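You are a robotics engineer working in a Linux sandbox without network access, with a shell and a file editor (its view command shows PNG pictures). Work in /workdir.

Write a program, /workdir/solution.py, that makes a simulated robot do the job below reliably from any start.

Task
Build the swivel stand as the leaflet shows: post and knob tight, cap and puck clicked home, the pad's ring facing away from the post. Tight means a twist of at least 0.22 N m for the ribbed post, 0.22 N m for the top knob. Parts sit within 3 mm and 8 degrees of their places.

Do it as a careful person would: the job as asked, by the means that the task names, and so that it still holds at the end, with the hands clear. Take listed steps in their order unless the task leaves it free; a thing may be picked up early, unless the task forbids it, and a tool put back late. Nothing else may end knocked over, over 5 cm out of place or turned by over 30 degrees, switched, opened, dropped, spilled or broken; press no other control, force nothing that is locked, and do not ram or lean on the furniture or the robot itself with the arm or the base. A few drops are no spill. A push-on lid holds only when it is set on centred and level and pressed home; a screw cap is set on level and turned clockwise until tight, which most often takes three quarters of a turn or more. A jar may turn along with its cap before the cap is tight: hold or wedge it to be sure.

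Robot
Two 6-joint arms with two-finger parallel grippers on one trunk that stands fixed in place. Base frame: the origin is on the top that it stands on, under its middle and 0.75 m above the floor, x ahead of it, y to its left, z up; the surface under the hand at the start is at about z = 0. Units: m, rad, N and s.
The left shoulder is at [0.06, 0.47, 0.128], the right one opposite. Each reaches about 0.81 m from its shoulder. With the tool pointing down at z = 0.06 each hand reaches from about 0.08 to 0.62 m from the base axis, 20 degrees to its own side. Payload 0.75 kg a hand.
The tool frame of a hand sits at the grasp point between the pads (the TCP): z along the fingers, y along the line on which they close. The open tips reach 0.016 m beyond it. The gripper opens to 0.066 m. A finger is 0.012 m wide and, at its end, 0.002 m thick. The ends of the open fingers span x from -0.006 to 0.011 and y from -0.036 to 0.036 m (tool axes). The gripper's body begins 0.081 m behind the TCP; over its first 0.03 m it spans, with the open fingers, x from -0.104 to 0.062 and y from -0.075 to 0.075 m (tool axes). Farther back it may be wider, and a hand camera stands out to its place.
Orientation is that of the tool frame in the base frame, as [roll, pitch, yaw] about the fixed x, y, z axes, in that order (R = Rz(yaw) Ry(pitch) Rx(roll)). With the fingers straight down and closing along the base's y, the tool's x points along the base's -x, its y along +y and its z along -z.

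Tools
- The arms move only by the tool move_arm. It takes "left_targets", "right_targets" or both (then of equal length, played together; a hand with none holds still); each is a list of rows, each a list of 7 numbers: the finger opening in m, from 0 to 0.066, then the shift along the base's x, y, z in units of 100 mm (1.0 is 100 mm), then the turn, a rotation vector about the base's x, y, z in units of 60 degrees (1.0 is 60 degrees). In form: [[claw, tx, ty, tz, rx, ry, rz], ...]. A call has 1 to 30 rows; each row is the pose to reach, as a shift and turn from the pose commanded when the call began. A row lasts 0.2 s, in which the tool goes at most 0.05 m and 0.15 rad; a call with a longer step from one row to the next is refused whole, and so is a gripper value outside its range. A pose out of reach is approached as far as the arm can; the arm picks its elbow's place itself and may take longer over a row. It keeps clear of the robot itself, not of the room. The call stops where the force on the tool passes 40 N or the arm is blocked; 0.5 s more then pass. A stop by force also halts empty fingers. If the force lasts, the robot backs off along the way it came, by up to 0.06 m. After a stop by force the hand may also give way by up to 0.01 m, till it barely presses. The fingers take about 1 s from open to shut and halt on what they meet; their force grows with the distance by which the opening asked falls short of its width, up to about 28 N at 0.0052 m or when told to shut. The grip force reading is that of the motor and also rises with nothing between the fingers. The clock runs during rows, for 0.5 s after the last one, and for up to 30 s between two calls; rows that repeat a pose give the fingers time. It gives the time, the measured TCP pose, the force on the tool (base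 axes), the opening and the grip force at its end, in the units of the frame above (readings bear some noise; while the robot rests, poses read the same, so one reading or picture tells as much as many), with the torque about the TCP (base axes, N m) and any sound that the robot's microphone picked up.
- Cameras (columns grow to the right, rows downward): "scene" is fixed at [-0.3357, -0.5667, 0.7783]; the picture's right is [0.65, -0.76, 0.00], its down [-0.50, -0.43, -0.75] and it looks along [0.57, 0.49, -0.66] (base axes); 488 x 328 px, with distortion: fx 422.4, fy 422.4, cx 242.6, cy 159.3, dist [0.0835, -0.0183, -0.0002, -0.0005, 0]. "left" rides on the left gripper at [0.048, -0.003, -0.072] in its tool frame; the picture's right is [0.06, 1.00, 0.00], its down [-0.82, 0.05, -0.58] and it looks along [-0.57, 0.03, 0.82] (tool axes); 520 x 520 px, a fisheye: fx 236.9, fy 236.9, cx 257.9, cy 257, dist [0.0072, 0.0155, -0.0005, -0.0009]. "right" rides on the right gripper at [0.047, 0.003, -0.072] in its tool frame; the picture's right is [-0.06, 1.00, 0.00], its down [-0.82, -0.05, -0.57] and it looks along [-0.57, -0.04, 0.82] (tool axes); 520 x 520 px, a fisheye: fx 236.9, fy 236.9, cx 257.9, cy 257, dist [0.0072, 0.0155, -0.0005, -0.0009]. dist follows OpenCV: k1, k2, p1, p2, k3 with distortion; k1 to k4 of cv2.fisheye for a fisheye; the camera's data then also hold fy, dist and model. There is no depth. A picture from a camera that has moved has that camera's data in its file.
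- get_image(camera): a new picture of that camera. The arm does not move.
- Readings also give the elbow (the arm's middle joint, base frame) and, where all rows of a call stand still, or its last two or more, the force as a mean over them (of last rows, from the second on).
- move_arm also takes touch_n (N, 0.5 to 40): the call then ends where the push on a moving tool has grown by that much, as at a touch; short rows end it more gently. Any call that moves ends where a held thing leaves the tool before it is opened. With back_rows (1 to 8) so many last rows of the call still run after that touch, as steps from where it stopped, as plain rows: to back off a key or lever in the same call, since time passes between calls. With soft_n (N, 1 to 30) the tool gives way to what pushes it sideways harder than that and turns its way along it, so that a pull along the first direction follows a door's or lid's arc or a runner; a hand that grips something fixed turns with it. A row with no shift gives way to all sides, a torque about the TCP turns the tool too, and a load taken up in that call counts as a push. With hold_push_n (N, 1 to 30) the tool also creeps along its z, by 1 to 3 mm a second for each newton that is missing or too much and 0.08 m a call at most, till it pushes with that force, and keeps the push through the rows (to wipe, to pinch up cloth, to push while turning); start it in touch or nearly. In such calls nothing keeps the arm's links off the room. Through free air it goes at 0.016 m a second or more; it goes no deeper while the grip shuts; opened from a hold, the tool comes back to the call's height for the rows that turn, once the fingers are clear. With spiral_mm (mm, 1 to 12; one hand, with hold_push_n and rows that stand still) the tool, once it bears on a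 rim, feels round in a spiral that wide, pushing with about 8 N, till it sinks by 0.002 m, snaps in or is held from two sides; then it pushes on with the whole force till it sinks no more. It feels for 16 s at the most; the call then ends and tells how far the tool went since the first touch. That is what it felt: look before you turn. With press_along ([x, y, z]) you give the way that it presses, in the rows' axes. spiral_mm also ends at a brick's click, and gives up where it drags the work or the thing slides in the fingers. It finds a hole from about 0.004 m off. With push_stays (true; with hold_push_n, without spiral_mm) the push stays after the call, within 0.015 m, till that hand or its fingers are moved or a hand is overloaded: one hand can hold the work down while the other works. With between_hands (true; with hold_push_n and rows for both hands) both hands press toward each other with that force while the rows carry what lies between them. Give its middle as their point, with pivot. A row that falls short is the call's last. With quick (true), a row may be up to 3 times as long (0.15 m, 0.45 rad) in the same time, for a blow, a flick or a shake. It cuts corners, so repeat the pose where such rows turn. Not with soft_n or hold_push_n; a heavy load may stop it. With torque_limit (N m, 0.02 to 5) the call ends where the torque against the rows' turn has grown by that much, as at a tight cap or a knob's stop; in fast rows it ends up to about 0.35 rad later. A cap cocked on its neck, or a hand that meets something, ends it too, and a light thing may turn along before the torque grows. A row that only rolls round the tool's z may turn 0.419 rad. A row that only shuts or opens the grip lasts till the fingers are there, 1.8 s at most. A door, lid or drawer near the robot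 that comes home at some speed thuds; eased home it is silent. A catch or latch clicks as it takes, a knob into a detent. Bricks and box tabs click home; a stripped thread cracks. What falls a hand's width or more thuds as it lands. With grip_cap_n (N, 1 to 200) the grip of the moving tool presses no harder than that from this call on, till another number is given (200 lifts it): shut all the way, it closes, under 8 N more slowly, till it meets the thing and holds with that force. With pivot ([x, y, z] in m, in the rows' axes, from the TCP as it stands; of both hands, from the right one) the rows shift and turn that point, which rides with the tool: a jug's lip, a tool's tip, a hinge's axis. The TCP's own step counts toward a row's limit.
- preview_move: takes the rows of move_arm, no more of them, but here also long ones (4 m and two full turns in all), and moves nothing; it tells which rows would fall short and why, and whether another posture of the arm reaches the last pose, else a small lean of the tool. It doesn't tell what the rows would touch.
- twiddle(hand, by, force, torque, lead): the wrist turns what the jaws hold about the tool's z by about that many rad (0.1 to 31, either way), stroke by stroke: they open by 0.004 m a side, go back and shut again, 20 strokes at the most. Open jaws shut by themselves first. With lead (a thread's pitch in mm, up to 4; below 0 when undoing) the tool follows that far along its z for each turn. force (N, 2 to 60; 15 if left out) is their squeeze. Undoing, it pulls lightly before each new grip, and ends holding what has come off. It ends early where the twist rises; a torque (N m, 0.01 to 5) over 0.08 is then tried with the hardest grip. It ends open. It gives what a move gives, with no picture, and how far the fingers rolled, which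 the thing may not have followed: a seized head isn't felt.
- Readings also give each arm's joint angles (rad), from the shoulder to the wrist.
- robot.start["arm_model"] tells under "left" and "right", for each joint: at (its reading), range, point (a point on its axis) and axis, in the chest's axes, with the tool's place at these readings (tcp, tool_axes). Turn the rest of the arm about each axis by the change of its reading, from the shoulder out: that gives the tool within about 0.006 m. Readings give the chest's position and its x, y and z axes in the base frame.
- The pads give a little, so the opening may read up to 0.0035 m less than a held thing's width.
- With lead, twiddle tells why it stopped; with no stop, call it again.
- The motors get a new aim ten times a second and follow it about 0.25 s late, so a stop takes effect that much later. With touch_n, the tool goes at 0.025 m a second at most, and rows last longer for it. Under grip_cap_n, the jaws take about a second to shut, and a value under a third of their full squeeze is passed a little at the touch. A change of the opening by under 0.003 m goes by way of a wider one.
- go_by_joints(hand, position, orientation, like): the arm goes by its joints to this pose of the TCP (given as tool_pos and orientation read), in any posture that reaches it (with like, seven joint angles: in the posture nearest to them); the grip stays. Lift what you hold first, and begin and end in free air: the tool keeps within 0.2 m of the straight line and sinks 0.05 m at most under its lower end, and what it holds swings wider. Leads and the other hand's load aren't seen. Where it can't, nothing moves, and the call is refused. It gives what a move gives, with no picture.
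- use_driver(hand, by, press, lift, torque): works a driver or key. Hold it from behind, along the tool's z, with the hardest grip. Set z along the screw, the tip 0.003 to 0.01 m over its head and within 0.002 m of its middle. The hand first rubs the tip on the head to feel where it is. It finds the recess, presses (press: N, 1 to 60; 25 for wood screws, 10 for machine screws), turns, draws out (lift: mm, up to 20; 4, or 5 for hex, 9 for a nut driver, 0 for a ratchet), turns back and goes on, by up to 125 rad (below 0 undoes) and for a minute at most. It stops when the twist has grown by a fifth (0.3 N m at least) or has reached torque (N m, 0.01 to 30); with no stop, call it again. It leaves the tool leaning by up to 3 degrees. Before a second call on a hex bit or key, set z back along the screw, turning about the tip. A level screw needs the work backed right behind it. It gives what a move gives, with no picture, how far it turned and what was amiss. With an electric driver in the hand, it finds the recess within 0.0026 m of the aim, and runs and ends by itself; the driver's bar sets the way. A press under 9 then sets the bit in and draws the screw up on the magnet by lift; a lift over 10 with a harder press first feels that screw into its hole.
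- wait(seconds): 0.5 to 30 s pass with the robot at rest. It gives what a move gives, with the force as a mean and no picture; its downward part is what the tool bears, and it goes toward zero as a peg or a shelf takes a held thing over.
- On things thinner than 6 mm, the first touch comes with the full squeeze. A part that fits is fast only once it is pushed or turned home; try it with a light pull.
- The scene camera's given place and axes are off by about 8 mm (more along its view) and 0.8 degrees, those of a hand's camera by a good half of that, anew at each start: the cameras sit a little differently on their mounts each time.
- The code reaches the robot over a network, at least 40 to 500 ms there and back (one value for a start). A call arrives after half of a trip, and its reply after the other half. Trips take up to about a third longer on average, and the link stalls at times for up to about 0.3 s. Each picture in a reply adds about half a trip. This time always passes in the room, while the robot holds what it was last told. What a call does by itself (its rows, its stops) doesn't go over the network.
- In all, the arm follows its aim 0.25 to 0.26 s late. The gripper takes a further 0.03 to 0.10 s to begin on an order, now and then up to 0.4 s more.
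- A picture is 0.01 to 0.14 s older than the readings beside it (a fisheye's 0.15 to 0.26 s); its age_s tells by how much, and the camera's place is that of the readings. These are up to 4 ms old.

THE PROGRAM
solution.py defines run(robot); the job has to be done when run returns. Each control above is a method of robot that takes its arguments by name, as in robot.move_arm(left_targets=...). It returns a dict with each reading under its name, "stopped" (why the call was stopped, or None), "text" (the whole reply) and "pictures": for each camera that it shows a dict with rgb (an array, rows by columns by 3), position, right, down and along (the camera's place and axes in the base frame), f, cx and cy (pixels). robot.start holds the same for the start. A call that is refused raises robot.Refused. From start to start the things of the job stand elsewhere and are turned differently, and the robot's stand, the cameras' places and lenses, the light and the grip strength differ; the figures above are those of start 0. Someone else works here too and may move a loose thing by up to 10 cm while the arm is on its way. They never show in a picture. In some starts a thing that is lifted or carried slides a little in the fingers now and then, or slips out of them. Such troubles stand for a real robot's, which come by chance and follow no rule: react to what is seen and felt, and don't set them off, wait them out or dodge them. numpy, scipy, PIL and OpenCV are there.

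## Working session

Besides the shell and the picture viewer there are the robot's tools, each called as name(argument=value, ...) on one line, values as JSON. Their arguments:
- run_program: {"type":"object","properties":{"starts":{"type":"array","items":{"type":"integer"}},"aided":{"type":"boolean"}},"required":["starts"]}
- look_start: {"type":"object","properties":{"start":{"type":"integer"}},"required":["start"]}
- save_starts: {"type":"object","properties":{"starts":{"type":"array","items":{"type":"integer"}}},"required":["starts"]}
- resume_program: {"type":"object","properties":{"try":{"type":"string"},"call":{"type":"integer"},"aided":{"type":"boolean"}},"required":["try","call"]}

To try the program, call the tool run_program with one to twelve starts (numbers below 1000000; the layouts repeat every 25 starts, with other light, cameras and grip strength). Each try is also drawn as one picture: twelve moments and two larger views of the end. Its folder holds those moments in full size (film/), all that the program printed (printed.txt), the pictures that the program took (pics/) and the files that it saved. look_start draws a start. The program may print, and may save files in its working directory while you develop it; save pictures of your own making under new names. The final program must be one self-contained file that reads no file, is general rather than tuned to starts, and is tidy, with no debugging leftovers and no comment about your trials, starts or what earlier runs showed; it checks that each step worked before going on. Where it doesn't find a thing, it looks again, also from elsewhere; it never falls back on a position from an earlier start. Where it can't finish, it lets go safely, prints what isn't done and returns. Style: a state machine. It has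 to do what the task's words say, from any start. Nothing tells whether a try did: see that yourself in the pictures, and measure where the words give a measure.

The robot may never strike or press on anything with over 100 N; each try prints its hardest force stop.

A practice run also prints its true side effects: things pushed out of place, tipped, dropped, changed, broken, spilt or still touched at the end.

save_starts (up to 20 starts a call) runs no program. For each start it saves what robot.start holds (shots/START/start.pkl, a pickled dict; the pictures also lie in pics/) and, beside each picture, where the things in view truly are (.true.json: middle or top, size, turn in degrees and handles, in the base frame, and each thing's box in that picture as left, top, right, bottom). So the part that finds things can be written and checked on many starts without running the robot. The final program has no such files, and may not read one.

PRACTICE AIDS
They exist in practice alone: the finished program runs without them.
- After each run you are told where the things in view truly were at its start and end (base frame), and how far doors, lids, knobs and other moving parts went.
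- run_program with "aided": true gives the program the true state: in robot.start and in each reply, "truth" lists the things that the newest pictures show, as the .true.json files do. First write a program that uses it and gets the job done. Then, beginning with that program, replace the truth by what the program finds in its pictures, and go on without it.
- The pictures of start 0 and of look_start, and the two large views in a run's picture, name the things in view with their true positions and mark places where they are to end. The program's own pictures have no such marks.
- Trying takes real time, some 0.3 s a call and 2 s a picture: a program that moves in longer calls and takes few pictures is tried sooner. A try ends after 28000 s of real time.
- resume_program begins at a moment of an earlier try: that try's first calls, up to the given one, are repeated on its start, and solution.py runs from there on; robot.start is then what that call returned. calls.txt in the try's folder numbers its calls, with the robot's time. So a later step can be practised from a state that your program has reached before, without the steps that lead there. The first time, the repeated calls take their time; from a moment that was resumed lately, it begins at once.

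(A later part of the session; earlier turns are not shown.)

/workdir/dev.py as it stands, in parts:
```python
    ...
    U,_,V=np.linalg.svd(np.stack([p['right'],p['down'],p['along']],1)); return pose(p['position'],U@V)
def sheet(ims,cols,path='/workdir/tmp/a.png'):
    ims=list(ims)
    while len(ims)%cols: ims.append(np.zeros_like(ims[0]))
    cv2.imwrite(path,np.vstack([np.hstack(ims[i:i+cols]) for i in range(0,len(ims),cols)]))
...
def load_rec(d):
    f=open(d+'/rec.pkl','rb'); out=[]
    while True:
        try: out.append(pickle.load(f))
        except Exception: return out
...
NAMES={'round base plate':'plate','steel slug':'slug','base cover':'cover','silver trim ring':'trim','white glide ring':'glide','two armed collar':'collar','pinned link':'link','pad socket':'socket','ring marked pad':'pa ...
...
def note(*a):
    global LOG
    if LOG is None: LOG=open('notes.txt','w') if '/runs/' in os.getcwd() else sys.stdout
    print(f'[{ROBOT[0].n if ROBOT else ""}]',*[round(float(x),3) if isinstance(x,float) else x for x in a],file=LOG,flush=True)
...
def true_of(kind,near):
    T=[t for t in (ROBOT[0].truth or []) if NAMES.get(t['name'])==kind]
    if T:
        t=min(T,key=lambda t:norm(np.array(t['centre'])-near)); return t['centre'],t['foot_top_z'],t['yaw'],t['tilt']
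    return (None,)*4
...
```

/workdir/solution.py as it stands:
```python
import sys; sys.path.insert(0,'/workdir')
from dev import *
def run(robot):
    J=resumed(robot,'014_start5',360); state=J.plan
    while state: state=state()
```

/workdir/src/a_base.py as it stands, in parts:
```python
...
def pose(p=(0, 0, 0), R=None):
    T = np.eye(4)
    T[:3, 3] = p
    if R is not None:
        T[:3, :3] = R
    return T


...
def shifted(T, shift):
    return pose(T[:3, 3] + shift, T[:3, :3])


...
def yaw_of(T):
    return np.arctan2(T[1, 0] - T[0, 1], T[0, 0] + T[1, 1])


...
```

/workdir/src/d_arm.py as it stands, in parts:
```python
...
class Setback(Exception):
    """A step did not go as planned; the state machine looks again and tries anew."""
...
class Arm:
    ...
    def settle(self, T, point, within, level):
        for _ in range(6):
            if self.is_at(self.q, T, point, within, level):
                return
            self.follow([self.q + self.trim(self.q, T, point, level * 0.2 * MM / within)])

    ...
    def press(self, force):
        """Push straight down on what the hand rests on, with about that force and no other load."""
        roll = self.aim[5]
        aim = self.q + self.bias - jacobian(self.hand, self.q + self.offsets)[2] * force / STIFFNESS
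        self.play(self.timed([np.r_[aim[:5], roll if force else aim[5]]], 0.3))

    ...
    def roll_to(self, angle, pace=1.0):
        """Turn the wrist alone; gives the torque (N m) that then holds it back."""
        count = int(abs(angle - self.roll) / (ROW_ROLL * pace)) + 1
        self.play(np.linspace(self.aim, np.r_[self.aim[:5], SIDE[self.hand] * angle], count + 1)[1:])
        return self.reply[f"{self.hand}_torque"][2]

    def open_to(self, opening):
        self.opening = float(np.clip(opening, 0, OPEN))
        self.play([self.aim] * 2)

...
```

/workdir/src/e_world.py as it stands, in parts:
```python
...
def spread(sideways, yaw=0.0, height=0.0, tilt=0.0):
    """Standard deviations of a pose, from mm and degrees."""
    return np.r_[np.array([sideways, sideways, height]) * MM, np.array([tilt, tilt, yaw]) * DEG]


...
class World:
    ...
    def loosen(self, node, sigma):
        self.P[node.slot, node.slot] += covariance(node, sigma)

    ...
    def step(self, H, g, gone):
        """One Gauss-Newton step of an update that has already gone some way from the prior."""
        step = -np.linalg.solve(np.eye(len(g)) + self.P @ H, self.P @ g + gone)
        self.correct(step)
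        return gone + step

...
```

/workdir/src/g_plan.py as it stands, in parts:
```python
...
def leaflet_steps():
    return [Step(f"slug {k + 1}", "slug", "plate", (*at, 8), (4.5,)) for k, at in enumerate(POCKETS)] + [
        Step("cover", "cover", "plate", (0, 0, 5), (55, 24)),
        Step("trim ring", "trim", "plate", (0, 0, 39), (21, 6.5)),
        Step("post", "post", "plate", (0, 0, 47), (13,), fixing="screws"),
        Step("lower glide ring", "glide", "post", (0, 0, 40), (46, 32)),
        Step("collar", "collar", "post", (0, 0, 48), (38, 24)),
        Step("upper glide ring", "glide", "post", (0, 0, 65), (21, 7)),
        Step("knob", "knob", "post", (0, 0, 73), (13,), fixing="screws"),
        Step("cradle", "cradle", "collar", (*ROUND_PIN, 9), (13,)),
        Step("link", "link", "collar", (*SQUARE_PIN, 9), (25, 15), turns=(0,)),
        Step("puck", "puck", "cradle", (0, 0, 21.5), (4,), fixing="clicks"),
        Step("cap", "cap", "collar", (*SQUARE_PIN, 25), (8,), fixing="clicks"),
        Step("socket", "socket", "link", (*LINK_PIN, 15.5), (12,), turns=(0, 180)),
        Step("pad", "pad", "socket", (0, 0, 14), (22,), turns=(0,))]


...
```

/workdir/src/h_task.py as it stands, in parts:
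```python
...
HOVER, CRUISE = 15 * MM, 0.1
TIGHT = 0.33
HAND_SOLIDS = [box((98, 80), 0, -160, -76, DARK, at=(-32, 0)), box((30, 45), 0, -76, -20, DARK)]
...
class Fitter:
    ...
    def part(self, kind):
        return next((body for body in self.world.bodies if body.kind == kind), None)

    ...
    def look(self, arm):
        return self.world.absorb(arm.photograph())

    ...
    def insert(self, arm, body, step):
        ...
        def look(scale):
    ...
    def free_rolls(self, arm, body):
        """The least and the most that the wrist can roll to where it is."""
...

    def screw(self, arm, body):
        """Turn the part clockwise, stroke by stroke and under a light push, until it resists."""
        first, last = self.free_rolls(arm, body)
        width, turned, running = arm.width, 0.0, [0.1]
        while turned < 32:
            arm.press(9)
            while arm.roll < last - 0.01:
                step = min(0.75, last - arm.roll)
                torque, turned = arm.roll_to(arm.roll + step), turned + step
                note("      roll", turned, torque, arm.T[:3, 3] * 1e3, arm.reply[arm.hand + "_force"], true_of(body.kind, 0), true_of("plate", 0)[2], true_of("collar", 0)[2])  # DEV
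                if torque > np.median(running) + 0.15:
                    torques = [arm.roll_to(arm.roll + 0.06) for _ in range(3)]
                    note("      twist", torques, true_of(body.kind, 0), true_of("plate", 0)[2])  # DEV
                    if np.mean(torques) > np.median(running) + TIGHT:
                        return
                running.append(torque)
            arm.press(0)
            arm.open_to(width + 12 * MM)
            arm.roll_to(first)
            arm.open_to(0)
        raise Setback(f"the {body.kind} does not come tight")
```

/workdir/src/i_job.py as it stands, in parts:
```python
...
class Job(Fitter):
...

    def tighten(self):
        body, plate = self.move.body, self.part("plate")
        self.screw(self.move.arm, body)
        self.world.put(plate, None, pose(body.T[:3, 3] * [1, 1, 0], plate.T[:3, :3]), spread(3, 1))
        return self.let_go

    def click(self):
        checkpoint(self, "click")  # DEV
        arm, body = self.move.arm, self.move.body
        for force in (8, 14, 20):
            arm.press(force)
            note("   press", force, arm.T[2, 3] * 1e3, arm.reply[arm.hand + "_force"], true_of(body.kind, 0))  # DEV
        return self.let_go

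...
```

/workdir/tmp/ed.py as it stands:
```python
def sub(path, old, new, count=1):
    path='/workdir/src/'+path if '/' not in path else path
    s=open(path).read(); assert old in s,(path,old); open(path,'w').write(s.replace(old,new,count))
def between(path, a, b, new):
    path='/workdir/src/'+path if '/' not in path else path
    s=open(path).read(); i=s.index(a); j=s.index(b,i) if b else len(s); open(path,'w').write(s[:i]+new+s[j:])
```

```bash
cd /workdir; cat runs/016_start5/notes.txt | cut -c1-200
```

```text
[360] CHECKPOINT plan
[360] missed []
[366] pick collar right lean 0.0 width 0.047 off [-1.1   0.97 -0.11 -4.2  -2.9  -2.09]
[368]    in hand 0.767 [-0.5  -0.17 -0.67 -4.32 -0.82 -0.88]
[368] CHECKPOINT fit
[370]       look right 0.719 0.89 [ 2.69 -3.1  47.67] est-true [-0.2 -3.   1.5] tilt 1.2/1
[373]    peck [ 0.17 -1.39 42.81] [-0.25  0.01 31.87] entry 38.0 F [0.0, -0.8, 1.1]
[374]       look right 0.721 0.834 [ 0.03  0.29 32.  ] est-true [ 0.  -3.7  1.9] tilt 1.4/1
[376]       look right 0.718 0.841 [-0.8  -0.06 29.91] est-true [ 0.3 -2.4  0.8] tilt 0.7/0
[379]    peck [-0.29  0.15 31.05] [-0.05  1.27 18.48] entry 24.0 F [-0.7, -1.3, 0.9]
[380]       look right 0.714 0.775 [ 0.05  1.23 18.54] est-true [ 0.  -3.1  1.4] tilt 0.7/1
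[381]    down [0.06 1.54 0.15] F [0.7, 1.6, 11.8]
[385]    seen 0.604 [-0.35  1.08  0.42  4.5   0.95 -0.02] ([0.196, -0.015, 0.112], [0.095, 0.129], -15.0, 0)
[385] CHECKPOINT plan
[385] missed []
[393] pick glide left lean 10.0 width 0.037 off [ -1.07   0.07   0.26 -10.48  -4.25   4.67]
[395]    in hand 0.668 [ -1.    -0.02   0.41  -6.98 -11.08   2.48]
[395] CHECKPOINT fit
[397]       look left 0.691 0.771 [ 0.16  0.44 38.71] est-true [ 1.6 -0.2  0.5] tilt 0.4/0
[401]    peck [ 0.28 -0.51 28.5 ] [-0.59 -0.96 13.18] entry 21.0 F [-0.8, 2.0, -1.0]
[402]       look left 0.777 0.73 [-0.57 -1.03 13.27] est-true [ 1.9 -0.5  1. ] tilt 0.7/1
[404]       look left 0.782 0.746 [-0.15 -0.83 12.85] est-true [ 2.4 -0.1  0.5] tilt 1.4/1
[407]    peck [-0.34 -0.25 12.93] [-0.26 -0.25  1.61] entry 7.0 F [0.2, 3.4, 1.1]
[408]       look left 0.802 0.704 [-0.44 -0.3   1.56] est-true [ 2.1 -0.7  0.2] tilt 0.4/1
[409]    down [-0.14 -0.64  1.3 ] F [0.0, -1.4, 12.2]
[413]    seen 0.809 [-0.16 -0.18  0.57  2.81 -3.99  0.05] ([0.18, -0.014, 0.117], [0.113, 0.121], 74.0, 0)
[413] CHECKPOINT plan
[413] missed []
[419] pick knob right lean 0.0 width 0.037 off [ 0.38  0.12 -0.35 -1.33  3.09 -5.74]
[421]    in hand 0.948 [-0.31 -0.07 -0.48  2.23  8.46  0.13]
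[421] CHECKPOINT fit
[423]       look right 0.946 0.723 [ 0.21 -0.98 28.99] est-true [ 1.5 -0.5  0.6] tilt 0.4/0
[425]       look right 0.921 0.763 [ 0.69  0.24 20.13] est-true [0.8 0.6 0.7] tilt 0.5/1
[427]    peck [ 0.02 -0.34 20.21] [-0.09  0.34  9.09] entry 13.0 F [-1.3, -2.9, 5.5]
[428]       look right 0.95 0.768 [-0.42  0.58  9.1 ] est-true [ 0.9 -0.2  0.7] tilt 0.6/0
[429]    down [0.05 0.97 8.75] F [-1.4, -1.2, 17.7]
[431]       roll 0.75 0.13 [180.63 -14.33 147.7 ] [-0.2, 1.5, 8.9] ([0.18, -0.014, 0.138], [0.128, 0.148], -162.0, 0) -101.0 -14.0
[432]       roll 1.5 0.11 [180.33 -13.93 147.5 ] [0.2, 1.1, 7.6] ([0.18, -0.014, 0.138], [0.128, 0.148], 155.0, 0) -101.0 -14.0
[433]       roll 2.25 0.11 [180.42 -13.63 147.29] [0.9, 0.8, 8.0] ([0.18, -0.014, 0.138], [0.128, 0.148], 112.0, 0) -101.0 -14.0
[434]       roll 2.6 0.08 [180.61 -13.63 147.19] [1.1, 0.5, 7.6] ([0.18, -0.014, 0.138], [0.128, 0.148], 92.0, 0) -101.0 -14.0
[440]       roll 3.35 0.08 [180.93 -14.22 146.94] [0.8, -0.5, 8.5] ([0.179, -0.014, 0.138], [0.128, 0.148], 50.0, 0) -101.0 -14.0
[441]       roll 4.1 0.12 [181.13 -14.32 146.75] [0.0, -2.7, 7.6] ([0.179, -0.014, 0.137], [0.127, 0.147], 7.0, 0) -101.0 -14.0
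[442]       roll 4.85 0.11 [181.04 -14.52 146.66] [0.5, 1.5, 9.8] ([0.179, -0.014, 0.137], [0.127, 0.147], -36.0, 0) -101.0 -14.0
[443]       roll 5.6 0.1 [180.95 -14.52 146.48] [1.2, 2.6, 10.3] ([0.18, -0.014, 0.137], [0.127, 0.147], -79.0, 0) -101.0 -14.0
[444]       roll 6.35 0.12 [180.65 -14.51 146.18] [1.2, 3.2, 11.0] ([0.179, -0.014, 0.137], [0.127, 0.147], -122.0, 0) -101.0 -14.0
[445]       roll 7.1 0.1 [180.54 -14.31 145.98] [1.8, 3.3, 10.4] ([0.179, -0.014, 0.137], [0.127, 0.147], -166.0, 0) -101.0 -14.0
[446]       roll 7.85 0.13 [180.63 -14.22 145.85] [1.7, 3.1, 11.1] ([0.179, -0.014, 0.137], [0.127, 0.147], 151.0, 0) -101.0 -14.0
[447]       roll 7.9 0.12 [180.63 -14.22 145.85] [-0.5, -1.1, 7.6] ([0.179, -0.014, 0.137], [0.127, 0.147], 149.0, 0) -101.0 -14.0
[453]       roll 8.65 0.1 [180.65 -14.3  146.19] [-0.1, 0.3, 8.6] ([0.179, -0.014, 0.137], [0.127, 0.147], 107.0, 0) -101.0 -14.0
[454]       roll 9.4 0.13 [180.75 -14.4  145.8 ] [-0.2, 0.8, 7.7] ([0.179, -0.015, 0.136], [0.126, 0.146], 64.0, 0) -101.0 -14.0
[455]       roll 10.15 0.13 [180.55 -14.41 145.69] [-0.1, -0.8, 8.1] ([0.179, -0.015, 0.136], [0.126, 0.146], 21.0, 0) -101.0 -14.0
[456]       roll 10.9 0.1 [180.55 -14.4  145.51] [0.8, 0.7, 7.6] ([0.179, -0.015, 0.136], [0.126, 0.146], -22.0, 0) -101.0 -14.0
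[457]       roll 11.65 0.11 [180.54 -14.41 145.28] [0.3, 1.4, 7.3] ([0.179, -0.015, 0.136], [0.126, 0.146], -64.0, 0) -101.0 -14.0
[458]       roll 12.4 0.12 [180.45 -14.41 145.09] [0.7, 0.8, 6.6] ([0.179, -0.015, 0.136], [0.126, 0.146], -107.0, 0) -101.0 -14.0
[459]       roll 13.15 0.11 [180.54 -14.2  144.81] [1.8, 3.3, 9.3] ([0.179, -0.015, 0.136], [0.126, 0.146], -150.0, 0) -101.0 -14.0
[460]       roll 13.2 0.11 [180.54 -14.31 144.8 ] [0.6, -2.6, 4.8] ([0.179, -0.015, 0.136], [0.126, 0.146], -153.0, 0) -101.0 -14.0
[466]       roll 13.95 0.08 [181.84 -14.59 144.85] [-0.4, -0.7, 8.1] ([0.179, -0.015, 0.135], [0.125, 0.146], 165.0, 0) -101.0 -14.0
[467]       roll 14.7 0.1 [181.66 -15.3  144.67] [0.2, -0.4, 10.5] ([0.179, -0.015, 0.135], [0.125, 0.145], 122.0, 0) -101.0 -15.0
[468]       roll 15.45 0.1 [180.97 -15.91 144.36] [-1.3, -4.0, 9.2] ([0.179, -0.015, 0.135], [0.125, 0.145], 79.0, 0) -101.0 -15.0
[469]       roll 16.2 0.09 [179.77 -15.82 144.42] [-1.2, -2.8, 10.8] ([0.179, -0.014, 0.135], [0.125, 0.145], 36.0, 0) -101.0 -15.0
[470]       roll 16.95 0.1 [179.07 -15.01 144.22] [-0.7, -1.0, 8.0] ([0.179, -0.015, 0.135], [0.125, 0.145], -7.0, 0) -101.0 -15.0
[471]       roll 17.7 0.12 [178.95 -13.8  143.89] [0.8, 0.8, 9.1] ([0.179, -0.015, 0.135], [0.125, 0.145], -51.0, 0) -101.0 -15.0
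[472]       roll 18.45 0.12 [179.73 -12.99 143.78] [0.0, 0.3, 5.3] ([0.179, -0.015, 0.135], [0.125, 0.145], -94.0, 0) -101.0 -15.0
[473]       roll 18.5 0.12 [179.82 -13.   143.68] [-0.3, -1.0, 5.1] ([0.179, -0.015, 0.135], [0.125, 0.145], -96.0, 0) -101.0 -15.0
[479]       roll 19.25 0.1 [181.23 -14.5  143.82] [1.2, 1.3, 9.8] ([0.179, -0.015, 0.134], [0.124, 0.145], -138.0, 0) -101.0 -15.0
[480]       roll 20.0 0.13 [181.15 -15.1  143.46] [0.8, -1.2, 8.1] ([0.179, -0.015, 0.134], [0.124, 0.144], 179.0, 0) -101.0 -15.0
[481]       roll 20.75 0.11 [180.65 -15.42 143.42] [1.1, -1.0, 8.4] ([0.179, -0.015, 0.134], [0.124, 0.144], 136.0, 0) -101.0 -15.0
[482]       roll 21.5 0.15 [180.04 -15.03 143.1 ] [-1.2, -2.8, 7.4] ([0.179, -0.015, 0.134], [0.124, 0.144], 92.0, 0) -101.0 -15.0
[483]       roll 22.25 0.13 [179.74 -14.72 142.89] [0.1, -1.9, 6.8] ([0.179, -0.015, 0.134], [0.124, 0.144], 50.0, 0) -101.0 -15.0
[484]       roll 23.0 0.12 [179.83 -14.21 142.69] [0.2, 0.5, 7.0] ([0.179, -0.015, 0.134], [0.124, 0.144], 7.0, 0) -101.0 -15.0
[485]       roll 23.75 0.15 [180.22 -13.91 142.6 ] [1.5, 1.8, 7.6] ([0.179, -0.015, 0.134], [0.124, 0.144], -36.0, 0) -101.0 -15.0
[486]       roll 23.8 0.16 [180.32 -13.81 142.49] [0.4, -0.2, 7.5] ([0.179, -0.015, 0.134], [0.124, 0.144], -39.0, 0) -101.0 -15.0
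[492]       roll 24.55 0.11 [182.52 -14.39 142.37] [0.8, -1.3, 9.7] ([0.179, -0.015, 0.133], [0.123, 0.143], -80.0, 0) -101.0 -15.0
[493]       roll 25.3 0.11 [182.15 -15.9  142.  ] [0.1, -0.6, 11.0] ([0.179, -0.015, 0.133], [0.123, 0.143], -123.0, 0) -101.0 -15.0
[494]       roll 26.05 0.13 [180.86 -16.33 141.96] [-2.8, -6.0, 7.8] ([0.179, -0.015, 0.133], [0.123, 0.143], -166.0, 0) -101.0 -15.0
[495]       roll 26.8 0.11 [179.46 -16.03 141.93] [0.2, -0.8, 11.2] ([0.179, -0.014, 0.133], [0.123, 0.143], 151.0, 0) -101.0 -15.0
[496]       roll 27.55 0.11 [178.65 -14.91 141.8 ] [-0.8, -0.7, 9.7] ([0.179, -0.015, 0.133], [0.123, 0.143], 109.0, 0) -101.0 -15.0
[497]       roll 28.3 0.12 [178.72 -13.41 141.36] [-1.4, -3.4, 6.8] ([0.179, -0.015, 0.133], [0.123, 0.143], 66.0, 0) -101.0 -15.0
[498]       roll 29.05 0.1 [179.89 -12.41 141.26] [1.7, 3.6, 8.6] ([0.179, -0.015, 0.133], [0.123, 0.143], 23.0, 0) -101.0 -15.0
[499]       roll 29.1 0.15 [180.09 -12.4  141.27] [0.6, 1.9, 7.9] ([0.179, -0.015, 0.133], [0.122, 0.143], 20.0, 0) -101.0 -15.0
[505]       roll 29.85 0.12 [182.4  -14.1  141.15] [1.1, -1.8, 8.0] ([0.179, -0.015, 0.132], [0.122, 0.142], -22.0, 0) -101.0 -15.0
[506]       roll 30.6 0.13 [182.22 -15.42 140.97] [0.8, -0.8, 11.1] ([0.179, -0.015, 0.132], [0.122, 0.142], -65.0, 0) -101.0 -15.0
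[507]       roll 31.35 0.11 [181.34 -16.13 140.67] [-0.2, -3.3, 11.2] ([0.179, -0.014, 0.132], [0.122, 0.142], -108.0, 0) -101.0 -15.0
[508]       roll 32.1 0.11 [180.04 -15.94 140.72] [0.2, -1.9, 9.7] ([0.179, -0.014, 0.132], [0.122, 0.142], -151.0, 0) -101.0 -15.0
[509]       roll 32.85 0.11 [179.04 -15.12 140.42] [-0.7, -2.8, 8.2] ([0.179, -0.014, 0.132], [0.122, 0.142], 166.0, 0) -101.0 -15.0
[510]       roll 33.6 0.13 [178.81 -13.71 139.89] [-0.3, 1.1, 9.4] ([0.179, -0.014, 0.132], [0.122, 0.142], 123.0, 0) -101.0 -15.0
[511]       roll 34.35 0.14 [180.07 -12.72 139.95] [0.7, 0.4, 6.8] ([0.179, -0.015, 0.131], [0.121, 0.142], 79.0, 0) -101.0 -15.0
[512]       roll 34.4 0.14 [180.07 -12.72 139.86] [-0.2, 0.5, 6.1] ([0.179, -0.015, 0.131], [0.121, 0.141], 77.0, 0) -101.0 -15.0
```

```bash
cd /workdir && head -3 runs/016_start5/calls.txt | cut -c1-150; sed -n '421,422p' runs/016_start5/calls.txt | cut -c1-150; python3 - <<'E'
import sys; sys.path.insert(0,'/workdir/tmp')
from ed import *
sub('g_plan.py','(0, 0, 65), (21, 7)','(0, 0, 66), (20, 6)')
sub('g_plan.py','(0, 0, 73), (13,)','(0, 0, 73.7), (12.5,)')
between('h_task.py','    def screw(self',None,'''    def stroke(self, arm, last, running):
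        """Roll clockwise under a light push; tells whether the twist grew to tight over the running ones."""
        arm.press(9)
        while arm.roll < last - 0.01:
            free, torque = np.median(running), arm.roll_to(min(arm.roll + 0.75, last))
            note("      roll", arm.roll, torque, arm.T[:3, 3] * 1e3, arm.reply[arm.hand + "_force"], true_of("plate", 0)[2], true_of("collar", 0)[2])  # DEV
            running.append(torque)
            if torque > free + 0.15:
                torques = [arm.roll_to(arm.roll + 0.06) for _ in range(3)]
                note("      twist", torques, true_of("plate", 0)[2])  # DEV
                if np.mean(torques) > free + TIGHT:
                    return True
        return False

    def screw(self, arm, body, carrier, seat):
        """Turn the part down its thread, stroke by stroke, until it is tight."""
        world, plate, running = self.world, self.part("plate"), [0.1]
        first, last = self.free_rolls(arm, body)
        above = arm.T[2, 3] - body.T[2, 3]
        for _ in range(int(LONGEST_THREAD / (last - first)) + 2):
            height = arm.T[2, 3] - above - (carrier.T @ seat)[2, 3]
            world.put(body, carrier, shifted(seat, height * UP), spread(0.3, 0, 1))
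            before, tight = arm.T, self.stroke(arm, last, running)
            arm.press(0)
            moved = (arm.T - before)[:3, 3]
            plate.local, body.local = shifted(plate.local, moved * [1, 1, 0]), shifted(body.local, moved * UP)
            world.loosen(plate, spread(2, 2))
            note("   stroke", height * 1e3, moved * 1e3, true_of(body.kind, 0))  # DEV
            if tight:
                return
            arm.open_to(arm.width + 12 * MM)
            arm.roll_to(first)
            self.look(arm)
            arm.settle(pose(body.T[:3, 3] + above * UP, rz(yaw_of(arm.T[:3, :3] @ DOWN)) @ DOWN), np.zeros(3), 0.8 * MM, 1.5 * MM)
            arm.open_to(0)
        raise Setback(f"the {body.kind} does not come tight")
''')
sub('h_task.py','TIGHT = 0.33','TIGHT, LONGEST_THREAD = 0.33, 50')
between('i_job.py','    def tighten(self','    def click','''    def tighten(self):
        move = self.move
        self.screw(move.arm, move.body, self.part(move.step.carrier), move.seat)
        return self.let_go

''')
E
sed -i "s/'014_start5',360); state=J.plan/'016_start5',421); state=J.fit/" solution.py
```

```text
1 1.6 s go_by_joints
2 2.5 s go_by_joints
3 6.0 s move_arm
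421 645.1 s get_image
422 649.1 s move_arm
```

resume_program(try="016_start5", call=421, aided=true)

```text
start 5: the program crashed; ended at 844 s after 143 calls; force stops 0; side effects: sw cradle is still touched; picture: runs/017_start5/film.png
truly, at the start (base frame, m): round base plate middle [0.202, 0.157, 0.03], turned -74.0 degrees; steel slug middle [0.447, 0.262, 0.007], turned -30.0 degrees; steel slug middle [0.433, 0.162, 0.007], turned 156.0 degrees; steel slug middle [0.35, -0.136, 0.007], turned -99.0 degrees; steel slug middle [0.394, 0.298, 0.007], turned 3.0 degrees; base cover middle [0.243, 0.46, 0.017], turned -144.0 degrees; silver trim ring middle [0.296, -0.02, 0.004], turned -103.0 degrees; white glide ring middle [0.223, -0.097, 0.004], turned -125.0 degrees; white glide ring middle [0.423, 0.029, 0.004], turned 107.0 degrees; two armed collar middle [0.148, -0.261, 0.017], turned -80.0 degrees; pinned link middle [0.504, -0.349, 0.014], turned 113.0 degrees; pad socket middle [0.259, -0.164, 0.018], turned -98.0 degrees; ring marked pad middle [0.405, -0.343, 0.069], turned -90.0 degrees; watch cradle middle [0.297, -0.396, 0.013], turned -110.0 degrees; ribbed post middle [0.149, 0.296, 0.043], turned 114.0 degrees; top knob middle [0.428, -0.154, 0.01], turned -133.0 degrees
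truly, at the end (base frame, m): round base plate middle [0.176, -0.043, 0.03], turned -105.0 degrees; base cover middle [0.176, -0.043, 0.022], turned 128.0 degrees; silver trim ring middle [0.176, -0.044, 0.043], turned -146.0 degrees; white glide ring middle [0.176, -0.043, 0.117], turned 70.0 degrees; two armed collar middle [0.192, -0.046, 0.112], turned -19.0 degrees; pinned link middle [0.504, -0.349, 0.014], turned 113.0 degrees; pad socket middle [0.259, -0.164, 0.018], turned -98.0 degrees; ring marked pad middle [0.405, -0.343, 0.069], turned -90.0 degrees; watch cradle middle [0.224, 0.011, 0.143], turned -101.0 degrees; ribbed post middle [0.176, -0.043, 0.09], turned 65.0 degrees; top knob middle [0.176, -0.043, 0.131], turned -141.0 degrees; red pin cap middle [0.309, 0.113, 0.006], turned 44.0 degrees; white watch puck middle [0.441, -0.088, 0.006], turned -33.0 degrees; swivel stand leaflet middle [0.601, -0.001, 0.133], turned -96.0 degrees
Traceback (most recent call last):
  File "solution.py", line 5, in run
    while state: state=state()
                       ~~~~~^^
  File "/workdir/src/i_job.py", line 92, in fit
    move.seat = self.insert(move.arm, move.body, move.step)
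                ~~~~~~~~~~~^^^^^^^^^^^^^^^^^^^^^^^^^^^^^^^^
  File "/workdir/src/h_task.py", line 198, in insert
    look(2.5)
    ~~~~^^^^^
  File "/workdir/src/h_task.py", line 177, in look
    raise Setback("the stand is not where it was")
dev.Setback: the stand is not where it was
```

```bash
cd /workdir; grep -v " roll " runs/017_start5/notes.txt | cut -c1-200
```

```text
[421] CHECKPOINT fit
[423]       look right 0.954 0.713 [ 0.12 -0.79 26.92] est-true [ 1.6 -0.3  0.2] tilt 0.7/1
[425]       refit leaflet 0.565 0.688 [  7.57   8.    -0.     0.     0.   -25.94]
[425]       look right 0.936 0.753 [ 0.19 -0.52 21.8 ] est-true [ 1.4 -0.   1.1] tilt 0.8/1
[434]    peck [-0.44 -0.61 21.77] [-0.23 -0.01  8.36] entry 12.5 F [-1.1, -4.6, 1.6]
[435]       look right 0.958 0.734 [-0.39  0.5   8.53] est-true [ 1.  -0.3  0.8] tilt 0.7/0
[436]    down [-0.24  0.85  8.25] F [0.6, -0.2, 17.0]
[442]    stroke 8.248 [-0.5   0.62 -0.57] ([0.18, -0.015, 0.138], [0.128, 0.148], 92.0, 0)
[458]    stroke 8.591 [-0.5   0.   -1.19] ([0.18, -0.015, 0.137], [0.127, 0.147], 149.0, 0)
[474]    stroke 7.398 [-0.11 -0.31 -1.89] ([0.179, -0.015, 0.136], [0.126, 0.146], -153.0, 0)
[477]       refit collar 0.515 0.667 [-0.48 -0.47 -0.08  1.32  4.61 -0.22]
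[488]    stroke 5.624 [-0.61 -0.53 -1.62] ([0.179, -0.016, 0.135], [0.125, 0.145], -96.0, 0)
[491]       refit holder 0.435 0.729 [ 3.62 -2.84  0.    0.    0.   44.34]
[506]    stroke 3.754 [ 0.5  -0.4  -0.97] ([0.179, -0.017, 0.134], [0.124, 0.144], -39.0, 0)
[521]    stroke 3.492 [-0.41 -0.01 -1.6 ] ([0.179, -0.017, 0.133], [0.123, 0.143], 17.0, 0)
[535]    stroke 1.973 [-0.63 -0.13 -1.95] ([0.179, -0.018, 0.131], [0.121, 0.141], 74.0, 0)
[550]       twist [0.51, 0.55, 0.57] -106.0
[551]    stroke 1.439 [-0.17 -1.31 -1.63] ([0.177, -0.019, 0.131], [0.121, 0.141], -142.0, 0)
[555]    seen 0.1 [ 0.  0.  0. -0. -0.  0.] ([0.176, -0.043, 0.131], [0.121, 0.141], -141.0, 0)
[555] CHECKPOINT plan
[555] missed ['plate']
[560] pick cradle right lean 0.0 width 0.035 off [-0.16 -0.55 -0.08  2.68 -0.55 -3.61]
[562]    in hand 0.883 [-0.3   0.01  0.19 -0.58 -9.06  0.04]
[562] CHECKPOINT fit
[564]       look right 0.897 0.088 [-0.88 -0.09 25.37] est-true [ 1.4 -0.1  0.1] tilt 1.0/1
```

```bash
cd /workdir && export OPENBLAS_NUM_THREADS=1 && cat > tmp/c.py <<'E'
import sys; sys.path.insert(0,'/workdir')
from dev import *
# calls a..b of a run with the truth of some kinds
d,a,b=sys.argv[1],int(sys.argv[2]),int(sys.argv[3])
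for k,name,kw,r in load_rec('runs/'+d):
    if a<=k<=b:
        h=kw.get('camera') or kw.get('hand') or [x for x in HANDS if x+'_targets' in kw][0]
        s=f'{k} {name[:4]} {h[0]} '
        if name!='get_image': s+=f"t{r['clock']:.0f} {(np.array(r[h+'_tool_pos'])*1e3).round(1).tolist()} F{r[h+'_force']} Tz{r[h+'_torque'][2]} w{r[h+'_grip_width']*1e3:.1f}/{r[h+'_grasp_force']} "
        print(s,*[(NAMES[t['name']],t['centre'],t['yaw'],t['tilt']) for t in r.get('truth') or [] if NAMES.get(t['name']) in sys.argv[4:]])
E
python3 tmp/c.py 017_start5 544 556 knob plate
```

```text
544 move r t813 [172.8, -15.6, 143.9] F[0.7, -0.5, 7.6] Tz0.12 w36.3/33.3  ('plate', [0.179, -0.018, 0.03], -102.0, 0) ('knob', [0.179, -0.018, 0.131], -11.0, 0)
545 move r t814 [172.6, -15.6, 143.7] F[0.0, -0.4, 7.4] Tz0.09 w36.3/32.8  ('plate', [0.179, -0.018, 0.03], -102.0, 0) ('knob', [0.179, -0.018, 0.131], -53.0, 0)
546 move r t815 [172.5, -15.5, 143.5] F[0.9, 1.3, 6.1] Tz0.16 w36.3/32.4  ('plate', [0.179, -0.018, 0.03], -102.0, 0) ('knob', [0.179, -0.018, 0.131], -96.0, 0)
547 move r t816 [172.9, -15.3, 142.9] F[2.1, 0.6, 6.3] Tz0.37 w35.9/32.9  ('plate', [0.179, -0.018, 0.03], -103.0, 0) ('knob', [0.178, -0.018, 0.131], -134.0, 0)
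548 move r t817 [173.3, -15.5, 142.8] F[1.9, 1.3, 5.7] Tz0.51 w35.7/33.1  ('plate', [0.178, -0.018, 0.03], -104.0, 0) ('knob', [0.178, -0.018, 0.131], -136.0, 0)
549 move r t818 [173.3, -15.8, 142.8] F[0.7, -2.3, 5.2] Tz0.55 w35.7/33.1  ('plate', [0.178, -0.018, 0.03], -104.0, 0) ('knob', [0.178, -0.018, 0.131], -139.0, 0)
550 move r t819 [172.6, -16.8, 142.8] F[0.2, -3.6, 4.4] Tz0.57 w35.5/32.7  ('plate', [0.177, -0.019, 0.03], -106.0, 0) ('knob', [0.177, -0.019, 0.131], -142.0, 0)
551 move r t820 [172.6, -16.8, 142.9] F[0.0, -1.6, 0.7] Tz-0.17 w35.5/33.0  ('plate', [0.177, -0.019, 0.03], -106.0, 0) ('knob', [0.177, -0.019, 0.131], -142.0, 0)
552 move r t821 [172.6, -16.8, 142.9] F[-0.4, -0.8, -0.7] Tz-0.03 w35.5/33.2  ('plate', [0.177, -0.019, 0.03], -106.0, 0) ('knob', [0.177, -0.019, 0.131], -142.0, 0)
553 move r t822 [172.2, -16.6, 142.9] F[-0.3, 0.8, -1.6] Tz-0.01 w47.3/0.0  ('plate', [0.177, -0.024, 0.03], -105.0, 0) ('knob', [0.177, -0.024, 0.131], -141.0, 0)
554 move r t825 [171.2, -16.2, 174.7] F[-0.4, 4.5, 1.4] Tz-0.02 w47.5/0.0  ('plate', [0.176, -0.043, 0.03], -105.0, 0) ('knob', [0.176, -0.043, 0.131], -141.0, 0)
555 get_ r  ('plate', [0.176, -0.043, 0.03], -105.0, 0) ('knob', [0.176, -0.043, 0.131], -141.0, 0)
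556 move r t831 [297.8, -388.1, 59.4] F[3.3, 0.2, -1.9] Tz-0.01 w55.4/0.2  ('plate', [0.176, -0.043, 0.03], -105.0, 0) ('knob', [0.176, -0.043, 0.131], -141.0, 0)
```

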